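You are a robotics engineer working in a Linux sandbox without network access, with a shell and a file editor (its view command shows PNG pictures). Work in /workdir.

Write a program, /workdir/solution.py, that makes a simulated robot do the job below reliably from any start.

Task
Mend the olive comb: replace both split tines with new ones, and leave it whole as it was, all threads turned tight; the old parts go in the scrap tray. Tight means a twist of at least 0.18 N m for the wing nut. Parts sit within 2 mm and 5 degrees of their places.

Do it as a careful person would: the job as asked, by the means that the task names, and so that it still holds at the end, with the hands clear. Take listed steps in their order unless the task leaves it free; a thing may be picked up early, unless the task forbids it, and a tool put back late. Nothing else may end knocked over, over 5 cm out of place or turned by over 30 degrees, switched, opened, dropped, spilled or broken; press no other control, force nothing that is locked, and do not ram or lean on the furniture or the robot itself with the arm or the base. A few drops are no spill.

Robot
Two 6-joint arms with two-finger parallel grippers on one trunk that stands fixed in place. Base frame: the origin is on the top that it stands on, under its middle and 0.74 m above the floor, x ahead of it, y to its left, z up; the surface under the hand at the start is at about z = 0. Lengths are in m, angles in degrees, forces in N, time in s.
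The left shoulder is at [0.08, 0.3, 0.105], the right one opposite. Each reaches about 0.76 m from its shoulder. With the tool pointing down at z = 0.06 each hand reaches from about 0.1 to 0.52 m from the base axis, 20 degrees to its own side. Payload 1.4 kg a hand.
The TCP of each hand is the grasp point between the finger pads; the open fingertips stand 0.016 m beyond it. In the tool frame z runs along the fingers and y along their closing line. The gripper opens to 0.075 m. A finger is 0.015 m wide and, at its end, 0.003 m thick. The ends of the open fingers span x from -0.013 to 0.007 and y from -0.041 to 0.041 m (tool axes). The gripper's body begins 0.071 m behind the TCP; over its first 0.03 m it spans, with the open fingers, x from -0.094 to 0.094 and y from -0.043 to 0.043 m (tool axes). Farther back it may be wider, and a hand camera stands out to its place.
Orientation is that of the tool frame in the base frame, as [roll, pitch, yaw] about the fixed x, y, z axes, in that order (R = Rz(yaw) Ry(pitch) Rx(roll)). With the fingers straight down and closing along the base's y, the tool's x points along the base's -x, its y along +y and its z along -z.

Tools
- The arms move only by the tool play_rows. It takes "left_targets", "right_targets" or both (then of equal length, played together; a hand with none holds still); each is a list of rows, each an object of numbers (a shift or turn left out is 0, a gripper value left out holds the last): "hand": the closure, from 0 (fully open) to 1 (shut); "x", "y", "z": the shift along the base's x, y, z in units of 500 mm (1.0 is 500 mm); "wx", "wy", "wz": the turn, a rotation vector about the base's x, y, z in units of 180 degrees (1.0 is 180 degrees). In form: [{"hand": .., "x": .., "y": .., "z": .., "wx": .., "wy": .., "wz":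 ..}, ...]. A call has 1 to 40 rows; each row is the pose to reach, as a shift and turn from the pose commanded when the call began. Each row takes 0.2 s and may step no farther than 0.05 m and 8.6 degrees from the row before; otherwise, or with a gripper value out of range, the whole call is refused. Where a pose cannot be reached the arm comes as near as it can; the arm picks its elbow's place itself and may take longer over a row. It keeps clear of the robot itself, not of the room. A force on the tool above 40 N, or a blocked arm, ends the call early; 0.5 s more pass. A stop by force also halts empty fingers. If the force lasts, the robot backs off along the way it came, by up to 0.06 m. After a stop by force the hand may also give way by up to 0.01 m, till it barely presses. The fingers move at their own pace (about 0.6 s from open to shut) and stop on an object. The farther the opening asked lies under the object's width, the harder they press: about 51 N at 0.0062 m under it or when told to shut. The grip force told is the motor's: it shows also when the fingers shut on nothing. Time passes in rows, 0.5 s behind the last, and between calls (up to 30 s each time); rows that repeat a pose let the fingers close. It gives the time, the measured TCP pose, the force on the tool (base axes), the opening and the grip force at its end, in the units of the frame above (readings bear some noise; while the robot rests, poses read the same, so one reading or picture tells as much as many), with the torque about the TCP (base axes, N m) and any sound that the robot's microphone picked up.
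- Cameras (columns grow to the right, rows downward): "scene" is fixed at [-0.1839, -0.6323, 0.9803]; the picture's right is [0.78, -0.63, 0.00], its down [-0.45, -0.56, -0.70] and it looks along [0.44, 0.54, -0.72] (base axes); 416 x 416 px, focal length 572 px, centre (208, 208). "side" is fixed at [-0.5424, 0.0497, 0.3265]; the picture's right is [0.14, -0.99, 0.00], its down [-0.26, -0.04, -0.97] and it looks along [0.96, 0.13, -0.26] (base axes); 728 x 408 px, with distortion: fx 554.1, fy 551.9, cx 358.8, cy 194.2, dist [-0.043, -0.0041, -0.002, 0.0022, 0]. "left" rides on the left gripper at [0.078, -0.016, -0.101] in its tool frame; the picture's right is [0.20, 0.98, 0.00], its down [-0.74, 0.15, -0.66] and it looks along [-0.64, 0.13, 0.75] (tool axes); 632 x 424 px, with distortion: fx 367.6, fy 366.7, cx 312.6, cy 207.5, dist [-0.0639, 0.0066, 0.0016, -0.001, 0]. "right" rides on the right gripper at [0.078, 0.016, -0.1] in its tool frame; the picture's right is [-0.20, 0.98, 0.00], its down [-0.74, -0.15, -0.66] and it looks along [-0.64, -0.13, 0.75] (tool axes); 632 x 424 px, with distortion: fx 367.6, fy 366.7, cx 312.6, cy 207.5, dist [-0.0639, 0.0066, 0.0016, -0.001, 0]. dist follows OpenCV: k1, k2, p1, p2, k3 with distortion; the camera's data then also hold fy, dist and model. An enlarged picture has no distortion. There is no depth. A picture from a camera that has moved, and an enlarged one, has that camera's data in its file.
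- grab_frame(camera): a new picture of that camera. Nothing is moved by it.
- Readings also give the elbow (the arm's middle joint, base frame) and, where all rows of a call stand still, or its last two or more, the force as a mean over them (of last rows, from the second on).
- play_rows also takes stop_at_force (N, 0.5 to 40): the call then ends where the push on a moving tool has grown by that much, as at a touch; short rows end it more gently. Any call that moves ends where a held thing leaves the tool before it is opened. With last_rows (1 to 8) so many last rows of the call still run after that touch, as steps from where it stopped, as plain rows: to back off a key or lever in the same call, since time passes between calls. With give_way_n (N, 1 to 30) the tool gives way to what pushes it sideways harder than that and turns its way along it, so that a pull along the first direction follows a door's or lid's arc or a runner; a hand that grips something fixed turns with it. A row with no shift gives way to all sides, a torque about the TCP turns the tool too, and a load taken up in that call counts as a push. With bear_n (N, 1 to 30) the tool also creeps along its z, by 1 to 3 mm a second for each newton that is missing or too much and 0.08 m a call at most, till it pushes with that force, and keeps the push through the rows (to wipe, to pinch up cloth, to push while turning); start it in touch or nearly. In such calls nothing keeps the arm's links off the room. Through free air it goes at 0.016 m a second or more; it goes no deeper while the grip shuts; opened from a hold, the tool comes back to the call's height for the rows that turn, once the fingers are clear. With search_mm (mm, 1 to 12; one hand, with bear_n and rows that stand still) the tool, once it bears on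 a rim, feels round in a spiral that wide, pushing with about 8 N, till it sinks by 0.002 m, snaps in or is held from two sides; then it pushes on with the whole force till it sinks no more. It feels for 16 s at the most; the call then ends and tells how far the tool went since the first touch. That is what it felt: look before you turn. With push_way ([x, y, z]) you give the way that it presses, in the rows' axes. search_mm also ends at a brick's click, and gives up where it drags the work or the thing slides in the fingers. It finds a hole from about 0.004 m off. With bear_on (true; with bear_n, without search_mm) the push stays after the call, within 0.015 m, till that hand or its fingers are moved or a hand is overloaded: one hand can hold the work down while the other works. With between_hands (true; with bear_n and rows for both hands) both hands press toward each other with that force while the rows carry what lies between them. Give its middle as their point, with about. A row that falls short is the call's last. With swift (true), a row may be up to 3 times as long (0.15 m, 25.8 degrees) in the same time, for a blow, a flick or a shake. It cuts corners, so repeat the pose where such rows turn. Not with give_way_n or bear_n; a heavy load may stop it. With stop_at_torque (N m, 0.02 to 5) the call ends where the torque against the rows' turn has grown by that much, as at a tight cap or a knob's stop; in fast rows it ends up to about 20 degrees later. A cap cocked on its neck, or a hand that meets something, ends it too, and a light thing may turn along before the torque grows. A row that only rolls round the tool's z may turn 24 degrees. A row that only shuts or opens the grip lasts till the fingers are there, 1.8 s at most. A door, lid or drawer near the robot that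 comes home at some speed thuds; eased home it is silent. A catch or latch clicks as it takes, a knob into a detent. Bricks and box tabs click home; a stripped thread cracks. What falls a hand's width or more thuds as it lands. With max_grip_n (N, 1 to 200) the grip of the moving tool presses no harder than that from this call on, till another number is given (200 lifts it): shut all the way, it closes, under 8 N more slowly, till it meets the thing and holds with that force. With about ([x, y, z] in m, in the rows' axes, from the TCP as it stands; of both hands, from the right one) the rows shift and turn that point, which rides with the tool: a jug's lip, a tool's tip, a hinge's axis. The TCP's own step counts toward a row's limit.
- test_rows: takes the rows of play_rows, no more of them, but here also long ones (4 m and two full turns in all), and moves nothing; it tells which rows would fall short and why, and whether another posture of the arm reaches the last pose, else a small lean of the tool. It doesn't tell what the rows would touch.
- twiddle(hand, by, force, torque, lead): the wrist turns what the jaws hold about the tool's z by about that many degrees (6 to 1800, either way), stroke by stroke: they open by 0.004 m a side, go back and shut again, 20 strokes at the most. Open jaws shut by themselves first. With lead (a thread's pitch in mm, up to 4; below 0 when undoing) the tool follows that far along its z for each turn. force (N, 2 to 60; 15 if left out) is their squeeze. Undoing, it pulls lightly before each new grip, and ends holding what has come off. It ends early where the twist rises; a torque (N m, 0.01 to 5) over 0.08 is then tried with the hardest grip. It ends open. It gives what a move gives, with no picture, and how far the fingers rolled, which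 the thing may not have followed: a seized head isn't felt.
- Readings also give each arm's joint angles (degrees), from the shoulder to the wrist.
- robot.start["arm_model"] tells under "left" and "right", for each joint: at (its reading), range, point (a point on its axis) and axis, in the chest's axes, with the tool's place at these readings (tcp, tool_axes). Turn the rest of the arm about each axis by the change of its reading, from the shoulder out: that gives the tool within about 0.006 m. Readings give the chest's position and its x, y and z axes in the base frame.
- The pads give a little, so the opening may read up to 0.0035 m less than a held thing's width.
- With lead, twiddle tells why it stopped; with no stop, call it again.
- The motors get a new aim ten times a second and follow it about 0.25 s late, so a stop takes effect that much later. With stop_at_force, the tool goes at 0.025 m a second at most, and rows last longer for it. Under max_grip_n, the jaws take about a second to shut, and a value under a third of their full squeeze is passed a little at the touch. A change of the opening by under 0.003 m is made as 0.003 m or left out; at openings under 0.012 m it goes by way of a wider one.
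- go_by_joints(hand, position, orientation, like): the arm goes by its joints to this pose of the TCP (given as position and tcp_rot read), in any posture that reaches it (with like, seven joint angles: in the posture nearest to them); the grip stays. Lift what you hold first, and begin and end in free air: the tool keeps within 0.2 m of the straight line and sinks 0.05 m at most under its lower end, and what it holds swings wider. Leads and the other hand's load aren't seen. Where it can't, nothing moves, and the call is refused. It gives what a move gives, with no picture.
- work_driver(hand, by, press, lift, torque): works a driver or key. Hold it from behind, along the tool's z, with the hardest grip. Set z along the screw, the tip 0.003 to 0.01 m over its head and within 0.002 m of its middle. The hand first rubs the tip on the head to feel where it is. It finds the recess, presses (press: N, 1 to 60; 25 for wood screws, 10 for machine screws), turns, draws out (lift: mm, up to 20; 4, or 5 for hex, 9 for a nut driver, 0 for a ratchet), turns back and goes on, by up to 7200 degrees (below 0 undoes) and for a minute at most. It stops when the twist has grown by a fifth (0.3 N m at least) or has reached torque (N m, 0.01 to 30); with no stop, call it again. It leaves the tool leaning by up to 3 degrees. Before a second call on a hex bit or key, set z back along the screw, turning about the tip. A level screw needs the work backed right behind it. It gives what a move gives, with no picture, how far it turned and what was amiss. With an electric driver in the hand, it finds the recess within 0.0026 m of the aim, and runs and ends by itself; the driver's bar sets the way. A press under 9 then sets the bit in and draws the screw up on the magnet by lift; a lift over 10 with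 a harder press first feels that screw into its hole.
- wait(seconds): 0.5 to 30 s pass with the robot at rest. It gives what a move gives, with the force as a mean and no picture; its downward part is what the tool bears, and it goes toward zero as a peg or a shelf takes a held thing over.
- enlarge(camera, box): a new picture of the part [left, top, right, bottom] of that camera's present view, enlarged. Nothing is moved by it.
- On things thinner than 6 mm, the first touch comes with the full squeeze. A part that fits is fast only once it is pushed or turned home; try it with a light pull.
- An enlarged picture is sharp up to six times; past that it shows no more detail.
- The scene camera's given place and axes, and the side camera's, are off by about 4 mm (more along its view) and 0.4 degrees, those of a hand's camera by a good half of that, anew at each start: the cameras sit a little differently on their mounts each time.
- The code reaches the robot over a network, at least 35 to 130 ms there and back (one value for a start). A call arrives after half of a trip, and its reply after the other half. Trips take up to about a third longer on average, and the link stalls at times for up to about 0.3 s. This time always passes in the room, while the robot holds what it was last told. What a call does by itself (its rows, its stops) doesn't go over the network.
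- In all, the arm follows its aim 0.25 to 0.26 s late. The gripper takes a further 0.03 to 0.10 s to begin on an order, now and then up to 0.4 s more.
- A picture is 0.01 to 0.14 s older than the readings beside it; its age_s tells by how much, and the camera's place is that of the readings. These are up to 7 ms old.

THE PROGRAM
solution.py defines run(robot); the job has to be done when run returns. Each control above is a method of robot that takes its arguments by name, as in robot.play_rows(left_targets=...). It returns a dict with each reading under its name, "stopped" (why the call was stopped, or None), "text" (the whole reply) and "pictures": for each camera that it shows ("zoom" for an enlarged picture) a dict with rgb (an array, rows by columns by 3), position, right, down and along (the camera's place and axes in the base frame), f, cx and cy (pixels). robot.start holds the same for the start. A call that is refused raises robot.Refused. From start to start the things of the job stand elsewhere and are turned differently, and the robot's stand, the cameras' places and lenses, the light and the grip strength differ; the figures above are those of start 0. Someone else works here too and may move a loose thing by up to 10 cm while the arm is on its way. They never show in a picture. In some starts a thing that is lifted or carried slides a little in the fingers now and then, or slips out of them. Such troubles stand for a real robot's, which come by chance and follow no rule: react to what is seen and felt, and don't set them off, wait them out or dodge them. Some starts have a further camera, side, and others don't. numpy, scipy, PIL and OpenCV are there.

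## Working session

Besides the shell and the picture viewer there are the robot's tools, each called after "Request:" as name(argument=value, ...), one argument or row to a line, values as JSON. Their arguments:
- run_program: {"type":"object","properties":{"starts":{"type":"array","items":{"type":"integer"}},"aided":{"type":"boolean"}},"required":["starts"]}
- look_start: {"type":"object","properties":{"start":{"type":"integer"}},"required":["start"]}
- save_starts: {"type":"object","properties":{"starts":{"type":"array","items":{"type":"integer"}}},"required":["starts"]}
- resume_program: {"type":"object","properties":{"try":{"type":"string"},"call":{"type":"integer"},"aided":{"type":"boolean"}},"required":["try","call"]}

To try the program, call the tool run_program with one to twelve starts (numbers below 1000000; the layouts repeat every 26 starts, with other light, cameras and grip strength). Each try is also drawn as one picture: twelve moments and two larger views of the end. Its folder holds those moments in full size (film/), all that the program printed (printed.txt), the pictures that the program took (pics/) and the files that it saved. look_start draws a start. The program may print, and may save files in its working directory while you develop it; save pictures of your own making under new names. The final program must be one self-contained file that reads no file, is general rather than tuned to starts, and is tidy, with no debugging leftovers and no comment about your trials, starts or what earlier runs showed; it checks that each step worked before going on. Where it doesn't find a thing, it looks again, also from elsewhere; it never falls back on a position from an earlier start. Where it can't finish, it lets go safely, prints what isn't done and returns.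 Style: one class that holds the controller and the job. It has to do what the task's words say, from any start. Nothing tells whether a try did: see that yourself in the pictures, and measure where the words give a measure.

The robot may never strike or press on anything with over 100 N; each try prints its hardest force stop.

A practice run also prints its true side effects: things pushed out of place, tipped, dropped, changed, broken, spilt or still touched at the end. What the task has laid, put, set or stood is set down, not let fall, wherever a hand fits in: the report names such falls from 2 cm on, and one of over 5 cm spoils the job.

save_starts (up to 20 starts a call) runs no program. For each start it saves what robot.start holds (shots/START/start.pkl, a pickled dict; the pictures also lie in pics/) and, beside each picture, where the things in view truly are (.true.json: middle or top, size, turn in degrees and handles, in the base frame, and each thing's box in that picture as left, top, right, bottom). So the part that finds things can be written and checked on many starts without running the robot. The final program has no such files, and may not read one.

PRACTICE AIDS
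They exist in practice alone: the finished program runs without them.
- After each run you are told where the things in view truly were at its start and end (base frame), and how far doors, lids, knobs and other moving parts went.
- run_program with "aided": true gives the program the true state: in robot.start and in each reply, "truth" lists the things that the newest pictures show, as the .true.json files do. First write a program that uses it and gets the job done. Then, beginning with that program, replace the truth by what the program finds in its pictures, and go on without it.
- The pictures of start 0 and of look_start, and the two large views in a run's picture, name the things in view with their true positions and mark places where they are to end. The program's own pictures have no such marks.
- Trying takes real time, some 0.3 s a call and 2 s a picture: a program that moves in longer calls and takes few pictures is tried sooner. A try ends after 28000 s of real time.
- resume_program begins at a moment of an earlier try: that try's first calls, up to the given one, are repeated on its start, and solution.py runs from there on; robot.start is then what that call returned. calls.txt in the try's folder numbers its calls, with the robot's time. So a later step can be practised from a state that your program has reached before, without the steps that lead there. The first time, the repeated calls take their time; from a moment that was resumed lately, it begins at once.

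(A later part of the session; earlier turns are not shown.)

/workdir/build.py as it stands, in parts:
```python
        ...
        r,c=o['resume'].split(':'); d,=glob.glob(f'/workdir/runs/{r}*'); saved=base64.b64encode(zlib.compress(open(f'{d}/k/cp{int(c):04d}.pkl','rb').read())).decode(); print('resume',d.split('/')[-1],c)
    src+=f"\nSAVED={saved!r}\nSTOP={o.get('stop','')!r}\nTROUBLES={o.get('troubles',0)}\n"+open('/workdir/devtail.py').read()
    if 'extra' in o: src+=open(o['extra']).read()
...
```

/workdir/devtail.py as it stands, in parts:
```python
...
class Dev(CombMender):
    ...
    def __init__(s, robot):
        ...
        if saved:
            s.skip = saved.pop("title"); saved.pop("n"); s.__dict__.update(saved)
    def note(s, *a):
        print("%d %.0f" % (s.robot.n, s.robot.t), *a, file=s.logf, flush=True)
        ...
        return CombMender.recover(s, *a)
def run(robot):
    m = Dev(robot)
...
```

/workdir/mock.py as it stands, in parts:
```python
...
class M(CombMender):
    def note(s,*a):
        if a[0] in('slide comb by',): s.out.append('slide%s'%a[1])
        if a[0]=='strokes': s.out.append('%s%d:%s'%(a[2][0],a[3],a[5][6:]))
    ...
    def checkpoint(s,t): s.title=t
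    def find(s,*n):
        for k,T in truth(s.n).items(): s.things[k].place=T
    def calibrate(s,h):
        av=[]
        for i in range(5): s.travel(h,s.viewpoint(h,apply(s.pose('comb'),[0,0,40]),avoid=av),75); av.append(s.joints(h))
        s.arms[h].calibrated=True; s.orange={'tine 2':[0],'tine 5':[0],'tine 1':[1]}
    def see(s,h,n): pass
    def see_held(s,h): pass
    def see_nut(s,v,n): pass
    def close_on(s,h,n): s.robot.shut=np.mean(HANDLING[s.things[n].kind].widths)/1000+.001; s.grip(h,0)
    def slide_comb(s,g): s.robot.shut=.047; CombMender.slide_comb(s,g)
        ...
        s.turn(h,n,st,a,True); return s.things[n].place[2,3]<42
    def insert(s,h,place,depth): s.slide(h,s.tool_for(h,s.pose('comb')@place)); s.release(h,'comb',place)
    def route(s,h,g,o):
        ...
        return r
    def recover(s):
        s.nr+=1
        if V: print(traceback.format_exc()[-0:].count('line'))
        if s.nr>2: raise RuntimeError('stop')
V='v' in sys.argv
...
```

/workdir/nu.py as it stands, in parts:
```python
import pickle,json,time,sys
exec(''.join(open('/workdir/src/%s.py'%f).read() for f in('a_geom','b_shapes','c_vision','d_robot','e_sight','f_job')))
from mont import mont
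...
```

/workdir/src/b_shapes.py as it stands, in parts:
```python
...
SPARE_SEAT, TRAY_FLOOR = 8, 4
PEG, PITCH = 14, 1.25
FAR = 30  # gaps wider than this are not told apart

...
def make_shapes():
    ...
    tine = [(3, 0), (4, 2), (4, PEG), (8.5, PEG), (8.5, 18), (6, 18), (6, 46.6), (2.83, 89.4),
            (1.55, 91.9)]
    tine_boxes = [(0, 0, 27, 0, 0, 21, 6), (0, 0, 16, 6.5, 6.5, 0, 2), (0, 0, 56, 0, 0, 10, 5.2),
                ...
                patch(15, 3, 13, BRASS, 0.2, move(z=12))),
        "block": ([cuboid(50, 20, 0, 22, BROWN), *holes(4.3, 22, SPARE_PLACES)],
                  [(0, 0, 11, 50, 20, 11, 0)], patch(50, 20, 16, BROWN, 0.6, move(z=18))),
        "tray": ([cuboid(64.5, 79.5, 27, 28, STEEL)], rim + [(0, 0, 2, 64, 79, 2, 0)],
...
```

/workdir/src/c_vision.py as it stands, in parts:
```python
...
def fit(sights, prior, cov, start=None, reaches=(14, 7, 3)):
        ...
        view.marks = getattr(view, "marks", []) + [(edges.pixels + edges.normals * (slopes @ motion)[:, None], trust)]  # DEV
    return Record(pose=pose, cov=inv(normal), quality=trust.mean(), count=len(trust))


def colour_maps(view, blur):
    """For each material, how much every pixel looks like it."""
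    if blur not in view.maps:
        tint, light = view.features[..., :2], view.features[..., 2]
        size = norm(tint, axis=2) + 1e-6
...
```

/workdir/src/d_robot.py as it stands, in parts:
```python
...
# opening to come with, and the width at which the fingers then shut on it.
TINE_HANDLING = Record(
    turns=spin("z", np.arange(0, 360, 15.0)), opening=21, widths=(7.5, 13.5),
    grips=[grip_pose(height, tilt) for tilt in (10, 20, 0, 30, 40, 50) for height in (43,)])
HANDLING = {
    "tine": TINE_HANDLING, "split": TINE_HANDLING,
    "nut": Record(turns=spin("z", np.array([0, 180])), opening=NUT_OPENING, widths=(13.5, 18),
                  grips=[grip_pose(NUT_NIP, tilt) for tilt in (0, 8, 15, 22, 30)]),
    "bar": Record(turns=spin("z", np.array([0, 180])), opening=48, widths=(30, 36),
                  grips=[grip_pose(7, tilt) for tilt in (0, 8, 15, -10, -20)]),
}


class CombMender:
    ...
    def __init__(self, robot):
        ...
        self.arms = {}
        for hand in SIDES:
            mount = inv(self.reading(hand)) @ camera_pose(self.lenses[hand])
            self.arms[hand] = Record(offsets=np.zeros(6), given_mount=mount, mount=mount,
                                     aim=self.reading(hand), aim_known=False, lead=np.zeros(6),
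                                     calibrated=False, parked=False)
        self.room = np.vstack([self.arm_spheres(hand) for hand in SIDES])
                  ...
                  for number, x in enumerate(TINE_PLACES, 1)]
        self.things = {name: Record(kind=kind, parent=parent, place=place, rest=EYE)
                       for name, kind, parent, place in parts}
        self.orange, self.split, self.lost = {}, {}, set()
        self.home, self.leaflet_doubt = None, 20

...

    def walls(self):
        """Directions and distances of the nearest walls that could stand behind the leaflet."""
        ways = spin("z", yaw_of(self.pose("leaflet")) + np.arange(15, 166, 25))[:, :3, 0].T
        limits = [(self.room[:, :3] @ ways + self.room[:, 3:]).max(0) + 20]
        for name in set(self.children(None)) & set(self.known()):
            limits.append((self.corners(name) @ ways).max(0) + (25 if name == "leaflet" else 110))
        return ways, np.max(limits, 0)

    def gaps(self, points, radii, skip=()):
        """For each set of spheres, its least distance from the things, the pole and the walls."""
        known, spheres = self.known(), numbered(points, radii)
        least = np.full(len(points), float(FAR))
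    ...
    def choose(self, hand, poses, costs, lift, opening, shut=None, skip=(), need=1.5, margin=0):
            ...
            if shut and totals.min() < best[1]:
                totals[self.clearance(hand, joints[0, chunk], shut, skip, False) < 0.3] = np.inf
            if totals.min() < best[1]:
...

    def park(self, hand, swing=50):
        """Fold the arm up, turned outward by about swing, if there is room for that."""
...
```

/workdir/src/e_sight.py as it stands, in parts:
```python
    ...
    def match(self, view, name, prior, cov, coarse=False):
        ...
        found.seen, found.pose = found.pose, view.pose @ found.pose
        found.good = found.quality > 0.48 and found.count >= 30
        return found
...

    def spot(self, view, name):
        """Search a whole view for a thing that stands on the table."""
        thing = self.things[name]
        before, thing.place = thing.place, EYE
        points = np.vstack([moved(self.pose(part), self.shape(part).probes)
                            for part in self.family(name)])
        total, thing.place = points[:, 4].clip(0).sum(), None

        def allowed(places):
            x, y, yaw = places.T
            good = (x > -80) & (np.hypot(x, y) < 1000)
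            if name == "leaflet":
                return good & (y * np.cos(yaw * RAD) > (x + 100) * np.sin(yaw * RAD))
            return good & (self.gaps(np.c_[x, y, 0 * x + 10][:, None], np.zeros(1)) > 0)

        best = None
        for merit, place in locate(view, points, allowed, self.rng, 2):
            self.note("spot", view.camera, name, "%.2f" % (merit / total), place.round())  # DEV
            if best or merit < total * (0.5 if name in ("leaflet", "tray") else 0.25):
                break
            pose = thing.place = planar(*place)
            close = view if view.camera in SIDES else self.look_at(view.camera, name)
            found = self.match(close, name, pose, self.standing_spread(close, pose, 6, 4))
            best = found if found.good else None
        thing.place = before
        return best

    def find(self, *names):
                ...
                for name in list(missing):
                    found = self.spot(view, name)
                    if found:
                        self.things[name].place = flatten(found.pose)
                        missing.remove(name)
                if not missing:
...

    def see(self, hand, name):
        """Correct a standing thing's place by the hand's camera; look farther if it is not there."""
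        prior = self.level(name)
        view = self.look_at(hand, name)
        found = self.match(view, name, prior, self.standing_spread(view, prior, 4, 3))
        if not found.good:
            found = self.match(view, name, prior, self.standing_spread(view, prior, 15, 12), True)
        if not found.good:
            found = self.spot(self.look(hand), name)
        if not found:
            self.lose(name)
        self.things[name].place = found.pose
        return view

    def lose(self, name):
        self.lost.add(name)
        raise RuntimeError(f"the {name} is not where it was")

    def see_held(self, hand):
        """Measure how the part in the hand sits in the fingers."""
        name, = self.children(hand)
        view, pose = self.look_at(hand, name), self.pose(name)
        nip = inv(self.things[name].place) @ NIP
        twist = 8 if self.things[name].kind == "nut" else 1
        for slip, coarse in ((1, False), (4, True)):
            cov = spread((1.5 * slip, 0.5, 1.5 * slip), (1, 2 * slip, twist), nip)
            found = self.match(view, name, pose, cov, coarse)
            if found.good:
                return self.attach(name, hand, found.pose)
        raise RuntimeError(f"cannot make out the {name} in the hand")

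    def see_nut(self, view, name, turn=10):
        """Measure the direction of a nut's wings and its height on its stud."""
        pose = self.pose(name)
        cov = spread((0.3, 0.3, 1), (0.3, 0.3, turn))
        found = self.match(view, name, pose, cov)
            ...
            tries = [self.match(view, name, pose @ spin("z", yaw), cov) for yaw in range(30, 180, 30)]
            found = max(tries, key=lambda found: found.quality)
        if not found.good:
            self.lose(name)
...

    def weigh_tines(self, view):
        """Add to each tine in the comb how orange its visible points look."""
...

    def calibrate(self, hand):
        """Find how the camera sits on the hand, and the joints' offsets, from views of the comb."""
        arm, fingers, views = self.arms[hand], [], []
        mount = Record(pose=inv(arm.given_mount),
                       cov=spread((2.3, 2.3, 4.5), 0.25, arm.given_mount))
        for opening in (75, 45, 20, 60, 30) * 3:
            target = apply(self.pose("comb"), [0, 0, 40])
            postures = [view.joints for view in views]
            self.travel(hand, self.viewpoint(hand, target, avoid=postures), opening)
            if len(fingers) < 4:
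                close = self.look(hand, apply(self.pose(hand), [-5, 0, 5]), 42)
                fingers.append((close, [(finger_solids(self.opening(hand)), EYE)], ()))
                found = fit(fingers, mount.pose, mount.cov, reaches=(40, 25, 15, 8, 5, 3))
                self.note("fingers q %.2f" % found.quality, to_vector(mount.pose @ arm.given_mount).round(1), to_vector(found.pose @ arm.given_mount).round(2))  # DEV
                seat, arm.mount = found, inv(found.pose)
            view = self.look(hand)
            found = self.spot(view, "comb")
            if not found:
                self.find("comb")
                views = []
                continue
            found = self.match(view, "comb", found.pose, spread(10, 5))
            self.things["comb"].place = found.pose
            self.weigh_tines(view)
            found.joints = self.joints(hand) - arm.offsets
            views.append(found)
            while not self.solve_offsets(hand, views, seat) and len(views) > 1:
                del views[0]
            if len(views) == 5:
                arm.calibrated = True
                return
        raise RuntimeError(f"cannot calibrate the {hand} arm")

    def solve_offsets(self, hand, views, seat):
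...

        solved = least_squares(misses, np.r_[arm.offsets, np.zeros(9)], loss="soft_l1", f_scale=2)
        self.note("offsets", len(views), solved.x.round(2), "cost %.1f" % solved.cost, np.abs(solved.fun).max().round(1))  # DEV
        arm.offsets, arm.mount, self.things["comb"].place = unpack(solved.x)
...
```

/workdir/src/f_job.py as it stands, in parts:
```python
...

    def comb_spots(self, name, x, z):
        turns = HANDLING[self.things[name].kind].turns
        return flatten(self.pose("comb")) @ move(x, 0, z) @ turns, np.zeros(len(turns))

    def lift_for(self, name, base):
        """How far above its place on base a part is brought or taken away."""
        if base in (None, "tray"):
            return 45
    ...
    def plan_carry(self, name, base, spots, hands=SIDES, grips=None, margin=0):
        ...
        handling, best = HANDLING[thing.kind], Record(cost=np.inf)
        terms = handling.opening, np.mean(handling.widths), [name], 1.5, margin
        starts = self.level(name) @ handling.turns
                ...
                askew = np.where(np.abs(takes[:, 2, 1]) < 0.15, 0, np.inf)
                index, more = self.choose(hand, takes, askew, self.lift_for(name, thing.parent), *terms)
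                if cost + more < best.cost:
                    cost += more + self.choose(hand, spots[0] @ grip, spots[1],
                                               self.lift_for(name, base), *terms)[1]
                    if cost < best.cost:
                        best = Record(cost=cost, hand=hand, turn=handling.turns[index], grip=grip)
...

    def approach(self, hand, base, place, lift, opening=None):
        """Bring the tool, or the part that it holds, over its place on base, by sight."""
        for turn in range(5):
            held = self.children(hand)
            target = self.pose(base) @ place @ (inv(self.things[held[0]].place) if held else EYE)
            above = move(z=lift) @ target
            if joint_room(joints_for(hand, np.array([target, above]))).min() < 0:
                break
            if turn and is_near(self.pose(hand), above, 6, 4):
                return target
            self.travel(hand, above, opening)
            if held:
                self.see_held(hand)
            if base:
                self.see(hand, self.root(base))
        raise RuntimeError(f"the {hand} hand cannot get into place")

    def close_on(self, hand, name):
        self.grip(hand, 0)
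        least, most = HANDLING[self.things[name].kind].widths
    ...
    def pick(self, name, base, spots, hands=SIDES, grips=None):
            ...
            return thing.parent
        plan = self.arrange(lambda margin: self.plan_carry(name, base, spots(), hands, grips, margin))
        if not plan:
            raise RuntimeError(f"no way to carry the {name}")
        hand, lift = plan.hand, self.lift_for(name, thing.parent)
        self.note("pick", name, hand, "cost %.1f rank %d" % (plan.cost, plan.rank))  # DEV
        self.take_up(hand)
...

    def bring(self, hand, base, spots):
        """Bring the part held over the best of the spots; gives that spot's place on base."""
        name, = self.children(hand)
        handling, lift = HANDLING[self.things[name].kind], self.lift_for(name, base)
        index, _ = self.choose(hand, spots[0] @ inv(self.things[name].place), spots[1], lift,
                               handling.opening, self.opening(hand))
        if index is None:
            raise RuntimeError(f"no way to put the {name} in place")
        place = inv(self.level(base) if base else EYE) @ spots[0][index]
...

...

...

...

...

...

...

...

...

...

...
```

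```bash
cd /workdir && cat > e1.py <<'E'
from ed import *
rep('b_shapes','cuboid(50, 20, 0, 22, BROWN)','cuboid(50, 22, 0, 22, BROWN)')
rep('b_shapes','[(0, 0, 11, 50, 20, 11, 0)], patch(50, 20, 16','[(0, 0, 11, 50, 22, 11, 0)], patch(50, 22, 16')
rep('b_shapes','PEG, PITCH = 14, 1.25\n','PEG, TINE_LENGTH, PITCH = 14, 92, 1.25\nLYING = move(z=6.3) @ spin("y", 94.5) @ move(z=-46)  # a tine on the table\n')
rep('b_shapes','(1.55, 91.9)]','(1.55, TINE_LENGTH)]')
rep('c_vision','''    return Record(pose=pose, cov=inv(normal), quality=trust.mean(), count=len(trust))
''','''    return Record(pose=pose, cov=inv(normal), quality=trust.mean(), count=len(trust))


def best_of(matches):
    """Of rival matches, the one that the picture bears out most."""
    return max(matches, key=lambda found: (found.good, (found.quality - 0.4) * found.count ** 0.4))
''')
rep('d_robot','''TINE_HANDLING = Record(
    turns=spin("z", np.arange(0, 360, 15.0)), opening=21, widths=(7.5, 13.5),
    grips=[grip_pose(height, tilt) for tilt in (10, 20, 0, 30, 40, 50) for height in (43,)])
HANDLING = {
    "tine": TINE_HANDLING, "split": TINE_HANDLING,
''','''HANDLING = {
    "tine": Record(turns=spin("z", np.arange(0, 360, 15.0)), opening=20, widths=(5, 13.5),
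                   grips=[grip_pose(*grip) for grip in (
                       (66, 10), (66, 20), (66, 0), (64, 30), (66, -15), (58, 40), (43, 40),
                       (52, 50), (43, 50), (43, 60), (43, -52))]),
    "split": Record(turns=spin("z", np.arange(0, 360, 15.0)), opening=20, widths=(5, 13.5),
                    grips=[grip_pose(*grip) for grip in (
                        (60, 52), (43, 50), (62, 40), (64, 28), (66, 12), (43, 70), (43, 90))]),
''')
rep('d_robot','''        self.things = {name: Record(kind=kind, parent=parent, place=place, rest=EYE)
                       for name, kind, parent, place in parts}
        self.orange, self.split, self.lost = {}, {}, set()
''','''        self.things = {name: Record(kind=kind, parent=parent, place=place, seats={parent: place},
                                    rest=LYING if kind == "tine" else EYE)
                       for name, kind, parent, place in parts}
        self.orange, self.split, self.lost = {}, {}, {}
''')
rep('d_robot','''totals[self.clearance(hand, joints[0, chunk], shut, skip, False) < 0.3] = np.inf''','''totals[self.clearance(hand, joints[0, chunk], shut, skip, False) < need - 1] = np.inf''')
rep('d_robot','''    def park(self''','''    def rise(self, hand):
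        """Draw the hand straight up, clear of the things on the table, as far as it reaches."""
        poses = move(z=np.arange(0, 135 - self.pose(hand)[2, 3], 8)) @ self.pose(hand)
        reached = np.cumprod(joint_room(joints_for(hand, poses)) > -2).sum()
        if reached > 1:
            self.slide(hand, poses[reached - 1], 12)

    def park(self''')
fn('e_sight','standing_spread','''
    def match_standing(self, view, name, prior, shift, turn, coarse=False):
        """Fit a thing that rests on the table, within about shift and turn of the prior."""
        cov = spread((shift, shift, 0.5), (0.3, 0.3, turn), inv(self.things[name].rest))
        if view.camera in SIDES:
            errors = (1.5, 0.6) if self.arms[view.camera].calibrated else (6, 2.5)
            cov = cov + spread(*errors, inv(prior) @ self.pose(view.camera))
        return self.match(view, name, prior, cov, coarse)
''')
rep('e_sight','found.quality > 0.48 and found.count >= 30','found.quality > 0.48 and found.count >= 25')
fn('e_sight','spot','''
    def spot(self, view, name):
        """Search a whole view for a thing that rests on the table."""
        thing, matches = self.things[name], []
        before, thing.place = thing.place, thing.rest
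        points = np.vstack([moved(self.pose(part), self.shape(part).probes)
                            for part in self.family(name)])
        thing.place = None

        def allowed(places):
            x, y, yaw = places.T
            good = (x > -80) & (np.hypot(x, y) < 1000)
            if name == "leaflet":
                return good & (y * np.cos(yaw * RAD) > (x + 100) * np.sin(yaw * RAD))
            return good & (self.gaps(np.c_[x, y, 0 * x + 10][:, None], np.zeros(1)) > 0)

        least = points[:, 4].clip(0).sum() * (0.5 if name in ("leaflet", "tray") else 0.2)
        for merit, place in locate(view, points, allowed, self.rng, 3):
            self.note("spot", view.camera, name, "%.2f" % (merit / points[:, 4].clip(0).sum()), place.round())  # DEV
            if merit > least:
                least = max(least, 0.75 * merit)
                thing.place = planar(*place) @ thing.rest
                close = view if view.camera in SIDES else self.look_at(view.camera, name)
                matches.append(self.match_standing(close, name, thing.place, 6, 4))
        thing.place = before
        return [found for found in matches if found.good]
''')
rep('e_sight','''                    found = self.spot(view, name)
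                    if found:
                        self.things[name].place = flatten(found.pose)
''','''                    matches = self.spot(view, name)
                    if matches:
                        self.things[name].place = best_of(matches).pose
                        self.things[name].place = self.level(name)
''')
fn('e_sight','see','''
    def see(self, hand, name):
        """Correct a resting thing's place by the hand's camera; gives the view if it is in it."""
        prior = self.level(name)
        view = self.look_at(hand, name)
        found = self.match_standing(view, name, prior, 4, 3)
        if found.count < 25:
            return None
        if found.quality < 0.64:
            found = best_of([found, self.match_standing(view, name, prior, 15, 12, True)])
        if found.quality < 0.58:
            found = best_of([found] + self.spot(self.look(hand), name))
        if not found.good:
            self.lose(name)
        self.things[name].place = found.pose
        return view
''')
fn('e_sight','lose','''
    def lose(self, name):
        self.lost[name] = self.pose(name)
        raise RuntimeError(f"the {name} is not where it was")
''')
fn('e_sight','see_held','''
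    def see_held(self, hand):
        """Measure how the part in the hand sits in the fingers; tells whether it could be made out."""
        name, = self.children(hand)
        view, pose = self.look_at(hand, name), self.pose(name)
        nip, is_nut = inv(self.things[name].place) @ NIP, self.things[name].kind == "nut"
        cov = spread((1.5, 0.5, 1.5), (1.5, 2, 6 if is_nut else 1), nip)
        found = self.match(view, name, pose, cov)
        if found.quality < 0.62:
            turns = (-24, -12, 12, 24) if is_nut else ()
            slipped = cov + spread((5, 0, 5), (0, 10, 0), nip)
            found = best_of([found, self.match(view, name, pose, slipped, True)]
                            + [self.match(view, name, pose @ spin("z", turn), cov) for turn in turns])
        if found.good:
            self.attach(name, hand, found.pose)
        return found.good
''')
rep('e_sight','''            found = max(tries, key=lambda found: found.quality)
''','''            found = best_of(tries)
''')
rep('e_sight','''        if not found.good:
            tries = [self.match(view, name, pose @ spin("z", yaw), cov) for yaw in range(30, 180, 30)]
''','''        if found.quality < 0.6:
            tries = [self.match(view, name, pose @ spin("z", yaw), cov) for yaw in range(0, 180, 20)]
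''')
fn('e_sight','viewpoint','''
    def viewpoint(self, hand, points, opening, avoid=()):
        """A free tool pose from which the hand's camera sees points, unlike the postures to avoid."""
        mount, lens = self.arms[hand].mount, self.lenses[hand]
        best = max(220, 0.7 * norm(np.ptp(points, axis=0)))
        heading, slope, away, roll, above, aside = self.rng.uniform(
            [0, 20, best - 30, -45, 0, -22], [360, 75, best + 320, 45, 22, 22], (25000, 6)).T
        poses = (move(*points.mean(0)) @ spin("z", heading) @ spin("x", -90 - slope) @ move(z=-away)
                 @ spin("z", roll) @ spin("x", -above) @ spin("y", aside) @ inv(mount))
        joints = joints_for(hand, poses)
        good = (joint_room(joints) > 2) & (poses[:, 2, 3] > 120)
        poses, joints = poses[good], joints[good]
        seen = apply(inv(poses @ mount), points).reshape(-1, 3)
        covered = cast([(hand_cover(opening), inv(mount))], seen / norm(seen, axis=1)[:, None])[1] > 0
        outside = (np.abs(seen[:, :2]) * lens["f"] > seen[:, 2:] * [290, 185]).any(1)
        costs = (25 * (covered | outside).reshape(-1, len(points)).mean(1)
                 + joint_distance(joints, self.joints(hand)) / 100 + np.abs(away[good] - best) / 35)
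        if len(avoid):
            unlike = norm((joints[:, None] - avoid) * [1, 1, 1, 1, 1.5, 0.6], axis=2).min(1)
            costs = costs - np.minimum(unlike, 70) / 8
        index, _ = self.choose(hand, poses, costs, 0, WIDEST, need=22)
        if index is None:
            raise RuntimeError(f"the {hand} camera cannot be brought to look")
        return poses[index]
''')
fn('e_sight','inspect','''
    def landmarks(self, name):
        """A few points spread over a thing and what it carries."""
        points = np.vstack([self.corners(part) for part in self.family(name)])
        chosen = [points[0]]
        while len(chosen) < 12:
            chosen.append(points[norm(points[:, None] - chosen, axis=2).min(1).argmax()])
        return np.array(chosen)

    def inspect(self, hand, name):
        """Go and look at a resting thing."""
        self.travel(hand, self.viewpoint(hand, self.landmarks(name), self.opening(hand)))
        return self.see(hand, name) or self.lose(name)
''')
fn('e_sight','calibrate','''
    def calibrate(self, hand):
        """Find how the camera sits on the hand, and the joints' offsets, from views of the comb."""
        arm, fingers, views = self.arms[hand], [], []
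        given = inv(arm.given_mount), spread((2.3, 2.3, 4.5), 0.25, arm.given_mount)
        for opening in (75, 45, 20, 60, 30) * 3:
            postures = [view.joints for view in views]
            self.travel(hand, self.viewpoint(hand, self.landmarks("comb"), opening, postures), opening)
            if len(fingers) < 4:
                close = self.look(hand, apply(self.pose(hand), [-5, 0, 5]), 42)
                fingers.append((close, [(finger_solids(self.opening(hand)), EYE)], ()))
                seat = fit(fingers, *given, reaches=(40, 25, 15, 8, 5, 3))
                self.note("fingers q %.2f" % seat.quality, to_vector(seat.pose @ arm.given_mount).round(2))  # DEV
                arm.mount = inv(seat.pose)
            view = self.look(hand)
            found = self.match_standing(view, "comb", self.level("comb"), 6, 3, True)
            if not views or found.quality < 0.62:
                found = best_of([found] + self.spot(view, "comb"))
            if not found.good:
                self.find("comb")
                continue
            found = self.match(view, "comb", found.pose, spread(10, 5))
            found.joints, self.things["comb"].place = self.joints(hand) - arm.offsets, found.pose
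            self.weigh_tines(view)
            views.append(found)
            while not self.solve_offsets(hand, views, seat) and len(views) > 1:
                del views[0]
            if len(views) == 5:
                arm.calibrated = True
                return
        raise RuntimeError(f"cannot calibrate the {hand} arm")
''')
rep('e_sight','''solved = least_squares(misses, np.r_[arm.offsets, np.zeros(9)],''','''solved = least_squares(misses, np.zeros(15),''')
rep('e_sight','''solved.x.round(2), "cost''','''solved.x[:6].round(2), "cost''')
rep('e_sight','''    def weigh_tines(self''','''    def sits(self, hand, name):
        """Whether a part is seen in its place on the comb or the block."""
        self.see(hand, self.root(name))
        pose = self.pose(name)
        found = self.match(self.look_at(hand, name), name, pose, spread((0.5, 0.5, 3), (1.5, 1.5, 0.5)))
        return found.good and is_near(pose, found.pose, 2.5, 5)

    def seek(self, hand, name):
        """Find a part that has gone astray: where it was to sit, near where it was last, or anywhere."""
        thing, (x, y) = self.things[name], self.lost[name][:2, 3]
        for parent, place in thing.seats.items():
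            if parent not in (None, "tray") and norm((self.pose(parent) @ place)[:2, 3] - (x, y)) < 40:
                thing.parent, thing.place = parent, place
                view = self.inspect(hand, parent)
                if thing.kind == "nut" and self.nut_on_stud(view, name) or self.sits(hand, name):
                    return
        thing.parent, thing.place, postures = None, None, []
        for size in (50, 90, 90, 140):
            area = np.c_[border(size, size)[::3] + (x, y), np.zeros(10)]
            self.travel(hand, self.viewpoint(hand, area, WIDEST, postures), WIDEST)
            postures.append(self.joints(hand))
            matches = self.spot(self.look(hand), name)
            if matches:
                thing.place = best_of(matches).pose
                break
        else:
            self.find(name)
        self.inspect(hand, name)

    def weigh_tines(self''')
fn('e_sight','see_nut','''
    def nut_on_stud(self, view, name):
        """Measure the direction of a nut's wings and its height; tells whether it is there."""
        pose, cov = self.pose(name), spread((0.3, 0.3, 1), (0.3, 0.3, 10))
        found = self.match(view, name, pose, cov)
        if found.quality < 0.6:
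            found = best_of([self.match(view, name, pose @ spin("z", yaw), cov)
                             for yaw in range(0, 180, 20)])
        if found.good:
            old, new = self.things[name].place, inv(self.pose("comb")) @ found.pose
            height = np.clip(0.7 * old[2, 3] + 0.3 * new[2, 3], NUT_SEAT, STUD_TOP)
            self.things[name].place = move(old[0, 3], 0, height) @ spin("z", yaw_of(new))
        return found.good
''')
rep('f_job','''            self.see_nut(self.see(hand, "comb"), name)
''','''            if not self.nut_on_stud(self.see(hand, "comb") or self.lose("comb"), name):
                self.lose(name)
''')
fn('f_job','comb_spots','''
    def comb_spots(self, name, x, z):
        """Poses and costs for a part in its place; a tine is best seen from beside the row."""
        turns = HANDLING[self.things[name].kind].turns
        costs = np.clip(5 - 8 * np.abs(turns[:, 1, 0]), 0, 5) * (self.things[name].kind == "tine")
        return flatten(self.pose("comb")) @ move(x, 0, z) @ turns, costs
''')
fn('f_job','lift_for','''
    def lift_for(self, name, base, grip):
        """How far above its place on base a part is brought or taken away."""
        if base in (None, "tray"):
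            return 45
        over_tine = TINE_LENGTH + 17 - (grip @ NIP)[2, 3]
        return {"bar": 84, "nut": NUT_LIFT}.get(self.things[name].kind, over_tine)
''')
rep('f_job','''                index, more = self.choose(hand, takes, askew, self.lift_for(name, thing.parent), *terms)
''','''                lifts = [self.lift_for(name, parent, grip) for parent in (thing.parent, base)]
                index, more = self.choose(hand, takes, askew, lifts[0], *terms)
''')
rep('f_job','''                    cost += more + self.choose(hand, spots[0] @ grip, spots[1],
                                               self.lift_for(name, base), *terms)[1]
''','''                    cost += more + self.choose(hand, spots[0] @ grip, spots[1], lifts[1], *terms)[1]
''')
rep('f_job','''[name], 1.5, margin''','''[name], 1.5, margin + 1''')
fn('f_job','approach','''
    def approach(self, hand, base, place, lift, opening=None):
        """Bring the tool, or the part that it holds, over its place on base, by sight."""
        in_view = bool(base)
        for turn in range(5):
            target = self.tool_for(hand, self.pose(base) @ place)
            above = move(z=lift) @ target
            if joint_room(joints_for(hand, np.array([target, above]))).min() < -0.5:
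                break
            if turn and is_near(self.pose(hand), above, 6, 4):
                return target
            self.travel(hand, above, opening)
            if self.children(hand):
                self.see_held(hand)
            if in_view and not self.see(hand, self.root(base)):
                in_view = False
                self.inspect(hand, self.root(base))
        raise RuntimeError(f"the {hand} hand cannot get into place")
''')
fn('f_job','close_on','''
    def grips(self, hand, name):
        """Shut the fingers; tells whether they stop at the width of this part."""
        self.grip(hand, 0)
        least, most = HANDLING[self.things[name].kind].widths
        self.note("closed on", name, self.opening(hand))  # DEV
        return least < self.opening(hand) < most

    def close_on(self, hand, name):
        if not self.grips(hand, name):
            raise RuntimeError(f"the fingers do not hold the {name}")
''')
fn('f_job','tool_for','''
    def tool_for(self, hand, pose):
        """The tool's pose with the part that it holds, or else itself, at pose."""
        for name in self.children(hand):
            return pose @ inv(self.things[name].place)
        return pose
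''')
rep('f_job','''        plan = self.arrange(lambda margin: self.plan_carry(name, base, spots(), hands, grips, margin))
        if not plan:
            raise RuntimeError(f"no way to carry the {name}")
        hand, lift = plan.hand, self.lift_for(name, thing.parent)
''','''
        def planner(margin):
            return self.plan_carry(name, base, spots(), hands, grips, margin)

        plan = planner(0)
        if not plan and base and (thing.parent is None or base == "tray"):
            plan = self.relay(name, planner)
        plan = plan or self.arrange(planner)
        if not plan:
            raise RuntimeError(f"no way to carry the {name}")
        hand, lift = plan.hand, self.lift_for(name, thing.parent, plan.grip)
''')
rep('f_job','''    def bring(self''','''    def relay(self, name, planner):
        """Lay a part on the table where planner(margin) has a plan for it, and give that plan."""
        thing, (poses, costs) = self.things[name], self.table_spots(name)
        before = thing.parent, thing.place
        for pose in poses[np.argsort(costs)[:60]]:
            thing.parent, thing.place = None, pose
            onward, (thing.parent, thing.place) = planner(3), before
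            turns = HANDLING[thing.kind].turns
            spots = pose @ turns, np.where(np.abs((pose @ turns)[:, 2, 1]) < 0.15, 0, np.inf)
            if onward and self.plan_carry(name, None, spots):
                self.note("relay", name)  # DEV
                self.lay_down(self.pick(name, None, lambda: spots), None, spots)
                return planner(0)
        return None

    def bring(self''')
fn('f_job','bring','''
    def bring(self, hand, base, spots):
        """Bring the part held over the best of the spots; gives that spot's place on base."""
        name, = self.children(hand)
        thing, grip = self.things[name], inv(self.things[name].place)
        lift = self.lift_for(name, base, grip)
        index, _ = self.choose(hand, spots[0] @ grip, spots[1], lift, HANDLING[thing.kind].opening,
                               self.opening(hand), need=0.3, margin=-1)
        if index is None:
            raise RuntimeError(f"no way to put the {name} in place")
        place = thing.seats[base] = inv(self.level(base) if base else EYE) @ spots[0][index]
        self.approach(hand, base, place, lift)
        self.close_on(hand, name)
        return place
''')
rep('f_job','''        lift = self.lift_for(name, base)
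        way''','''        lift = self.lift_for(name, base, inv(self.things[name].place))
        way''')
rep('f_job','''                return self.release(hand, "comb", place)
''','''                self.release(hand, "comb", place)
                return self.sits(hand, name) or self.lose(name)
''')
rep('f_job','''        self.attach(name, hand, self.pose(name))
        self.slide(hand, move(z=11) @ pose, 6)
        self.see(hand, "comb")
        height = (inv(self.pose("comb")) @ self.pose(name))[2, 3]
        self.note("pull", name, "%.1f -> %.1f" % (place[2, 3], height))  # DEV
        if height > STUD_TOP + 3:
            return True
        self.slide(hand, pose, 6)
        self.things[name].parent, self.things[name].place = "comb", place
''','''        self.attach(name, hand, self.pose(name))
        free = False
        try:
            self.slide(hand, move(z=11) @ pose, 6)
            self.see(hand, "comb")
            free = (inv(self.pose("comb")) @ self.pose(name))[2, 3] > STUD_TOP + 3
            self.note("pull", name, "%.1f -> %.1f" % (place[2, 3], (inv(self.pose("comb")) @ self.pose(name))[2, 3]))  # DEV
        finally:
            self.things[name].seats["comb"] = place
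            if not free:
                self.things[name].parent, self.things[name].place = "comb", place
        if free:
            return True
        self.slide(hand, pose, 6)
''')
fn('f_job','scrap','''
    def scrap(self, name):
        thing, spots = self.things[name], self.tray_spots(6000)
        if thing.parent is None:
            x, y, _ = apply(inv(self.level("tray")) @ self.pose(name), [0, 0, TINE_LENGTH / 2])
            if abs(x) < 60 and abs(y) < 75:
                return self.attach(name, "tray", self.pose(name))
        if thing.parent not in SIDES and not self.plan_carry(name, "tray", spots):
            spots = self.tray_spots(60000)
        self.lay_down(self.pick(name, "tray", lambda: spots), "tray", spots)
''')
fn('f_job','fit','''
    def fit(self, name, x, z, depth):
        if self.things[name].parent != "comb":
            hand = self.pick(name, "comb", lambda: self.comb_spots(name, x, z))
            self.insert(hand, self.bring(hand, "comb", self.comb_spots(name, x, z)), depth)
''')
fn('f_job','fit_nut','''
    def fit_nut(self, name, x):
        nut = self.things[name]
        if nut.parent == "comb" and nut.place[2, 3] > THREAD_END - 0.3:
            self.undo(name)
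        if nut.parent != "comb":
            self.start_thread(name, x)
        self.do_up(name)
''')
fn('f_job','recover','''
    def recover(self, again):
        """Get the hands free after a mishap, and find what has gone astray."""
        working = [hand for hand in SIDES if not self.arms[hand].parked]
        for hand in working:
            self.restore_aim(hand)
            for name in self.children(hand):
                if not self.grips(hand, name) and not self.see_held(hand):
                    self.lost[name] = self.pose(name)
                    self.things[name].parent, self.things[name].place = None, None
            if not self.children(hand):
                self.grip(hand, min(self.opening(hand) + 10, WIDEST))
            self.rise(hand)
            for name in self.children(hand) if again else ():
                self.lay_down(hand, None, self.table_spots(name))
        for name in list(self.lost):
            if self.things[name].kind in HANDLING:
                self.seek((working or list(SIDES))[0], name)
            else:
                self.find(name)
            del self.lost[name]
''')
fn('f_job','insist','''
    def insist(self, step, *arguments):
        """Do a step, setting things right and trying again when it goes wrong."""
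        for attempt in range(9):
            try:
                if attempt:
                    self.recover(again=attempt % 3 == 0)
                step(*arguments)
                return True
            except (RuntimeError, self.robot.Refused) as trouble:
                print(f"Trouble: {trouble}")
                self.trouble()  # DEV
        return False
''')
rep('f_job','''            try:
                self.insist(*call)
            except (RuntimeError, self.robot.Refused):
                print''','''            if not self.insist(*call):
                print''')
rep('f_job','''        for hand in SIDES:
            self.park(hand)


def run''','''        for hand in SIDES:
            self.insist(self.finish, hand)


def run''')
rep('f_job','''    def insist(self''','''    def finish(self, hand):
        self.lost.clear()
        for name in self.children(hand):
            self.lay_down(hand, None, self.table_spots(name))
        self.park(hand)

    def insist(self''')
s=open('devtail.py').read()
a=s.index("    def recover(s"); b=s.index("def run(robot)")
s=s[:a]+'''    def trouble(s):
        s.note("TROUBLE", traceback.format_exc().strip().split("\\n")[-1], [l.split()[-1] for l in traceback.format_exc().split("\\n") if ", in " in l])
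        s.troubles = getattr(s, "troubles", 0) + 1
        if s.troubles > TROUBLES:
            raise KeyboardInterrupt
'''+s[b:]
s=s.replace('''            s.skip = saved.pop("title"); saved.pop("n"); s.__dict__.update(saved)
''','''            for k, t in saved["things"].items():
                t.__dict__ = dict(s.things[k].__dict__, **t.__dict__)
                if t.kind in ("tine", "split"): t.rest = LYING
            saved["lost"] = dict.fromkeys(saved["lost"]) if isinstance(saved["lost"], set) else saved["lost"]; saved["troubles"] = 0
            s.skip = saved.pop("title"); saved.pop("n"); s.__dict__.update(saved)
''')
open('devtail.py','w').write(s)
s=open('mock.py').read()
s=s.replace("s.viewpoint(h,apply(s.pose('comb'),[0,0,40]),avoid=av)","s.viewpoint(h,s.landmarks('comb'),75,av)").replace("def see(s,h,n): pass","def see(s,h,n): return 1").replace("def see_nut(s,v,n): pass","def nut_on_stud(s,v,n): return 1")
s=s.replace("def close_on(s,h,n): s.robot.shut=np.mean(HANDLING[s.things[n].kind].widths)/1000+.001; s.grip(h,0)","def grips(s,h,n): s.robot.shut=np.mean(HANDLING[s.things[n].kind].widths)/1000+.001; s.grip(h,0); return 1")
s=s.replace("def recover(s):","def trouble(s):").replace("if s.nr>2: raise RuntimeError('stop')","if s.nr>3: print(s.n,*s.out,'FAILED',s.title); sys.exit()").replace("if a[0] in('slide comb by',)","if a[0]=='relay': s.out.append('relay')\n        if a[0] in('slide comb by',)")
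open('mock.py','w').write(s)
E
python3 e1.py && bash mockall.sh 24 3 4 18 14 19
```

```text
24 l18:3.4 l18:3.2 l/0 l/3 l/0 l/3 l/3 l/0 l18:3.4 l/0 l18:3.4 l18:3.2 l/0 l18:3.2 sim 619 cpu 9
3 l6:4.4 l18:3.3 l/1 l/0 l/0 l/1 l/1 l/1 l6:4.4 l/0 l6:4.4 l18:3.3 l/0 l18:3.3 sim 609 cpu 10
4 l18:3.3 l6:3.2 l/2 r/0 r/0 l/1 l/1 l/2 l18:3.3 l/0 l18:3.3 l6:3.2 l/0 l6:3.2 sim 636 cpu 12
 [ 12.11  49.93  35.02  65.08   1.44  -2.5 ]] [ 7.43 25.07] [ 7.43 25.07] [[104.29 -97.48 128.83]
 [590.18 416.11 126.16]] 49.999999999999986
Trouble: no free way for the left arm
18 slide[15.  5. -3.] l18:2.3 l0:2.2 l/0 l/0 l/0 l/3 l/3 l/3 l/3 FAILED fit the first spare
14 timeout/crash
19 r18:2.2 l6:7.8 r/1 r/0 r/0 l/1 l/1 r/1 r18:2.2 r/0 r18:2.2 l6:7.8 l/0 l6:7.8 sim 623 cpu 12
```

```bash
cd /workdir && cat /tmp/mock_18.txt | head -5; cat > t8.py <<'E'
from nu import *
m=offline(18)
m.things,m.arms,m.state,h,g,o=pickle.load(open('/tmp/route.pkl','rb')); m.leaflet_doubt=8
L=joint_line(m.joints(h),g,50); p,r=m.spheres(h,L,o)
f=np.full(len(L),30.); lower_gaps(f,numbered(p[:,3:],r[3:]),FIXTURES)
print(np.c_[tool_pose(h,L)[:,:3,3],m.clearance(h,L,o),f,m.clearance(h,L,o,['leaflet'])].round(0)); print(m.pose('right')[:3,3])
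E
OMP_NUM_THREADS=1 python3 t8.py
```

```text
   ROUTE fit the first spare [[-96.18  33.58  75.74  74.22  17.38  72.45]
 [ 12.11  49.93  35.02  65.08   1.44  -2.5 ]] [ 9.24 13.22] [ 9.24 13.22] [[107.17 -97.6   81.58]
 [590.18 416.11 126.16]] 20
Trouble: no free way for the left arm
   ROUTE fit the first spare [[-96.48  33.8   64.56  85.43  17.08  72.15]
[[129. -98. 128.  16.  29.  16.]
 [178. -95. 126. -13.  30. -13.]
 [228. -86. 124. -72.  30. -72.]
 [277. -71. 123. -50.  30. -50.]
 [325. -50. 121. -79.  30. -79.]
 [371. -23. 120. -81.  30. -81.]
 [415.  10. 119. -33.  30. -33.]
 [456.  49. 118.  22.  30.  26.]
 [492.  93. 118.  30.  30.  30.]
 [524. 143. 118.  30.  30.  30.]
 [551. 197. 119.  30.  30.  30.]
 [571. 255. 120.  30.  30.  30.]
 [585. 318. 122.  30.  30.  30.]
 [590. 383. 125.  12.  30.  12.]
 [590. 416. 126.  25.  30.  25.]]
[ 278.86 -115.84  180.04]
```

```bash
cd /workdir && cat > e1.py <<'E'
from ed import *
fn('d_robot','walls','''
    def walls(self):
        """Directions and distances of the nearest walls there may be behind and beside the leaflet."""
        angles = np.array([72, 90, 108, -15, 15, 165, 195])
        ways = spin("z", yaw_of(self.pose("leaflet")) + angles)[:, :3, 0].T
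        margins = np.where(np.abs(angles - 90) < 45, 20, 150)
        limits = [(self.room[:, :3] @ ways + self.room[:, 3:]).max(0) + margins]
        for name in set(self.children(None)) & set(self.known()):
            limits.append((self.corners(name) @ ways).max(0) + (25 if name == "leaflet" else 110))
        return ways, np.max(limits, 0)
''')
fn('d_robot','park','''
    def park(self, hand, swing=None):
        """Fold the arm up, away from the work or else turned outward by about swing."""
        swings, reaches = grid(np.arange(-60, 91, 10), [215, 250, 285, 320])
        poses = (move(60, 300 * SIDES[hand]) @ spin("z", swings * SIDES[hand]) @ move(reaches)
                 @ spin("z", 180) @ grip_pose(165, 15))
        costs = np.abs(swings - (30 if swing is None else swing)) / 20 + reaches / 50
        for name in {"comb", "block", "tray"} & set(self.known()) if swing is None else ():
            costs += 25 * np.exp(-norm(poses[:, :2, 3] - self.pose(name)[:2, 3], axis=1) / 150)
        index, _ = self.choose(hand, poses, costs, 0, WIDEST, need=5)
        if index is not None and not is_near(self.pose(hand), poses[index], 20, 10):
            self.travel(hand, poses[index])
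        self.arms[hand].parked = True
''')
s=open('mock.py').read()
s=s.replace("    def trouble(s):","""    def park(s,h,*a):
        CombMender.park(s,h,*a)
        if V or len(s.out)<1: s.out.append('P%s%s'%(h[0],s.pose(h)[:2,3].round().astype(int)))
    def trouble(s):""").replace("    def find(s,*n):","    def keep(s,v): pass\n    def find(s,*n):")
open('mock.py','w').write(s)
E
python3 e1.py && bash mockall.sh 18 24 0 6 15 7; python3 build.py troubles=2 resume=022_start4:314
```

```text
18 Pr[ 270 -339] slide[15.  4. -3.] l18:2.2 l0:2.1 l/0 l/0 l/0 l/3 l/3 l/0 l18:2.2 l/0 l18:2.2 l0:2.1 l/0 l0:2.1 sim 623 cpu 13
24 Pr[ 270 -338] l18:3.4 l18:3.2 l/0 l/0 l/0 l/3 l/3 l/0 l18:3.4 l/0 l18:3.4 l18:3.2 l/0 l18:3.2 sim 624 cpu 12
0 Pr[ 339 -253] l6:6.5 l18:3.4 l/0 l/0 l/0 l/5 l/3 l/0 l6:6.5 l/0 l6:6.5 l18:3.4 l/0 l18:3.4 sim 617 cpu 11
6 Pl[292 213] slide[-10.  -7.  -9.] r18:3.3 r18:2.2 r/0 r/3 r/3 r/1 r/1 r/0 r18:3.3 r/0 r18:3.3 r18:2.2 r/0 r18:2.2 sim 603 cpu 38
15 Pl[308 301] r18:3.2 r6:4.0 r/0 r/0 r/0 r/1 r/1 r/0 r18:3.2 r/0 r18:3.2 r6:4.0 r/0 r6:4.0 sim 626 cpu 11
7 Pr[ 244 -409] slide[ 7. -9.  5.] l6:2.6 l18:2.4 slide[13. -2. -3.] l/0 l/0 l/0 l/1 l/1 l/0 l0:2.5 l/0 l0:2.5 l18:3.2 l/0 l18:3.2 sim 634 cpu 18
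resume 022_start4 314
1983 lines
```

Request:
resume_program(
  try="022_start4",
  call=314,
  aided=true,
)

```text
start 4: the program crashed; ended at 461 s after 0 calls; force stops 0; side effects: none; picture: runs/023_start4/film.png
truly, at the start (base frame, m): olive comb middle [0.329, 0.002, 0.026], turned -93.0 degrees; tine middle [0.336, 0.119, 0.058], turned -93.0 degrees; tine middle [0.275, 0.265, 0.054], turned -90.0 degrees; tine middle [0.333, 0.072, 0.058], turned -93.0 degrees; tine middle [0.331, 0.048, 0.058], turned -93.0 degrees; tine middle [0.275, 0.215, 0.054], turned -90.0 degrees; tine middle [0.329, 0.0, 0.058], turned -93.0 degrees; keeper bar middle [0.332, 0.06, 0.036], turned -93.0 degrees; wing nut middle [0.338, 0.164, 0.053], turned -93.0 degrees; wing nut middle [0.326, -0.045, 0.053], turned -93.0 degrees; split tine middle [0.334, 0.096, 0.058], turned -93.0 degrees; split tine middle [0.33, 0.024, 0.058], turned -93.0 degrees; scrap tray top [0.35, -0.386, 0.004], turned -85.0 degrees; scrap tray middle [0.35, -0.386, 0.014], turned -85.0 degrees; leaflet middle [0.554, -0.053, 0.133], turned -102.0 degrees
truly, at the end (base frame, m): olive comb middle [0.33, 0.0, 0.026], turned -93.0 degrees; tine middle [0.336, 0.118, 0.058], turned -93.0 degrees; tine middle [0.275, 0.265, 0.054], turned -90.0 degrees; tine middle [0.334, 0.07, 0.058], turned -94.0 degrees; tine middle [0.332, 0.046, 0.058], turned -94.0 degrees; tine middle [0.275, 0.215, 0.054], turned -90.0 degrees; tine middle [0.33, -0.001, 0.058], turned -93.0 degrees; keeper bar middle [0.162, -0.045, 0.006], turned -67.0 degrees; wing nut middle [0.221, 0.046, 0.011], turned -34.0 degrees; wing nut middle [0.22, 0.127, 0.011], turned -34.0 degrees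; split tine middle [0.307, -0.389, 0.01], turned 141.0 degrees; split tine middle [0.372, -0.383, 0.01], turned 172.0 degrees; scrap tray top [0.349, -0.386, 0.004], turned -85.0 degrees; scrap tray middle [0.349, -0.386, 0.014], turned -85.0 degrees; leaflet middle [0.554, -0.053, 0.133], turned -102.0 degrees
Traceback (most recent call last):
  File "solution.py", line 1976, in run
    m = Dev(robot)
  File "solution.py", line 1940, in __init__
    t.__dict__ = dict(s.things[k].__dict__, **t.__dict__)
    ^^^^^^^^^^
AttributeError: readonly attribute
```

```bash
cd /workdir/runs; grep -E "=====|TROUBLE|TEXT|pick|strokes|pull|entry|thread|stud|offsets 5|Error|tighten|spare|bar" 023_start4/log.txt | cut -c1-150
```

```text
(no output)
```

```bash
cd /workdir && sed -i 's/t.__dict__ = dict(s.things\[k\].__dict__, \*\*t.__dict__)/t.__dict__.update(dict(s.things[k].__dict__, **t.__dict__))/' devtail.py && python3 build.py troubles=2 resume=022_start4:314; cat > lg.sh <<'E'
# lg.sh RUN [extra regex]
cd /workdir/runs; for d in $1*; do echo "--- $d"; grep -E "=====|TROUBLE|TEXT|Error|slide comb|relay${2:+|$2}" $d/log.txt | cut -c1-${3:-140}; done
E
```

```text
resume 022_start4 314
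1983 lines
```

Request:
resume_program(
  try="022_start4",
  call=314,
  aided=true,
)

```text
start 4: the program ran to its end; ended at 900 s after 391 calls; force stops 0; side effects: none; picture: runs/024_start4/film.png
truly, at the start (base frame, m): olive comb middle [0.329, 0.002, 0.026], turned -93.0 degrees; tine middle [0.336, 0.119, 0.058], turned -93.0 degrees; tine middle [0.275, 0.265, 0.054], turned -90.0 degrees; tine middle [0.333, 0.072, 0.058], turned -93.0 degrees; tine middle [0.331, 0.048, 0.058], turned -93.0 degrees; tine middle [0.275, 0.215, 0.054], turned -90.0 degrees; tine middle [0.329, 0.0, 0.058], turned -93.0 degrees; keeper bar middle [0.332, 0.06, 0.036], turned -93.0 degrees; wing nut middle [0.338, 0.164, 0.053], turned -93.0 degrees; wing nut middle [0.326, -0.045, 0.053], turned -93.0 degrees; split tine middle [0.334, 0.096, 0.058], turned -93.0 degrees; split tine middle [0.33, 0.024, 0.058], turned -93.0 degrees; scrap tray top [0.35, -0.386, 0.004], turned -85.0 degrees; scrap tray middle [0.35, -0.386, 0.014], turned -85.0 degrees; leaflet middle [0.554, -0.053, 0.133], turned -102.0 degrees
truly, at the end (base frame, m): olive comb middle [0.318, 0.001, 0.026], turned -96.0 degrees; tine middle [0.33, 0.119, 0.058], turned -91.0 degrees; tine middle [0.327, 0.095, 0.058], turned -100.0 degrees; tine middle [0.325, 0.071, 0.058], turned -100.0 degrees; tine middle [0.323, 0.048, 0.058], turned -99.0 degrees; tine middle [0.32, 0.024, 0.058], turned -107.0 degrees; tine middle [0.318, 0.0, 0.058], turned -97.0 degrees; keeper bar middle [0.323, 0.06, 0.04], turned -96.0 degrees; wing nut middle [0.334, 0.164, 0.051], turned 51.0 degrees; wing nut middle [0.325, -0.047, 0.065], turned 1.0 degrees; split tine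 middle [0.307, -0.389, 0.01], turned 141.0 degrees; split tine middle [0.372, -0.383, 0.01], turned 172.0 degrees; scrap tray top [0.349, -0.386, 0.004], turned -85.0 degrees; scrap tray middle [0.349, -0.386, 0.014], turned -85.0 degrees; leaflet middle [0.554, -0.053, 0.133], turned -102.0 degrees
Trouble: the second spare does not go into its place
Trouble: the second nut is not where it was
Trouble: no free way for the left arm
stopped for study
```

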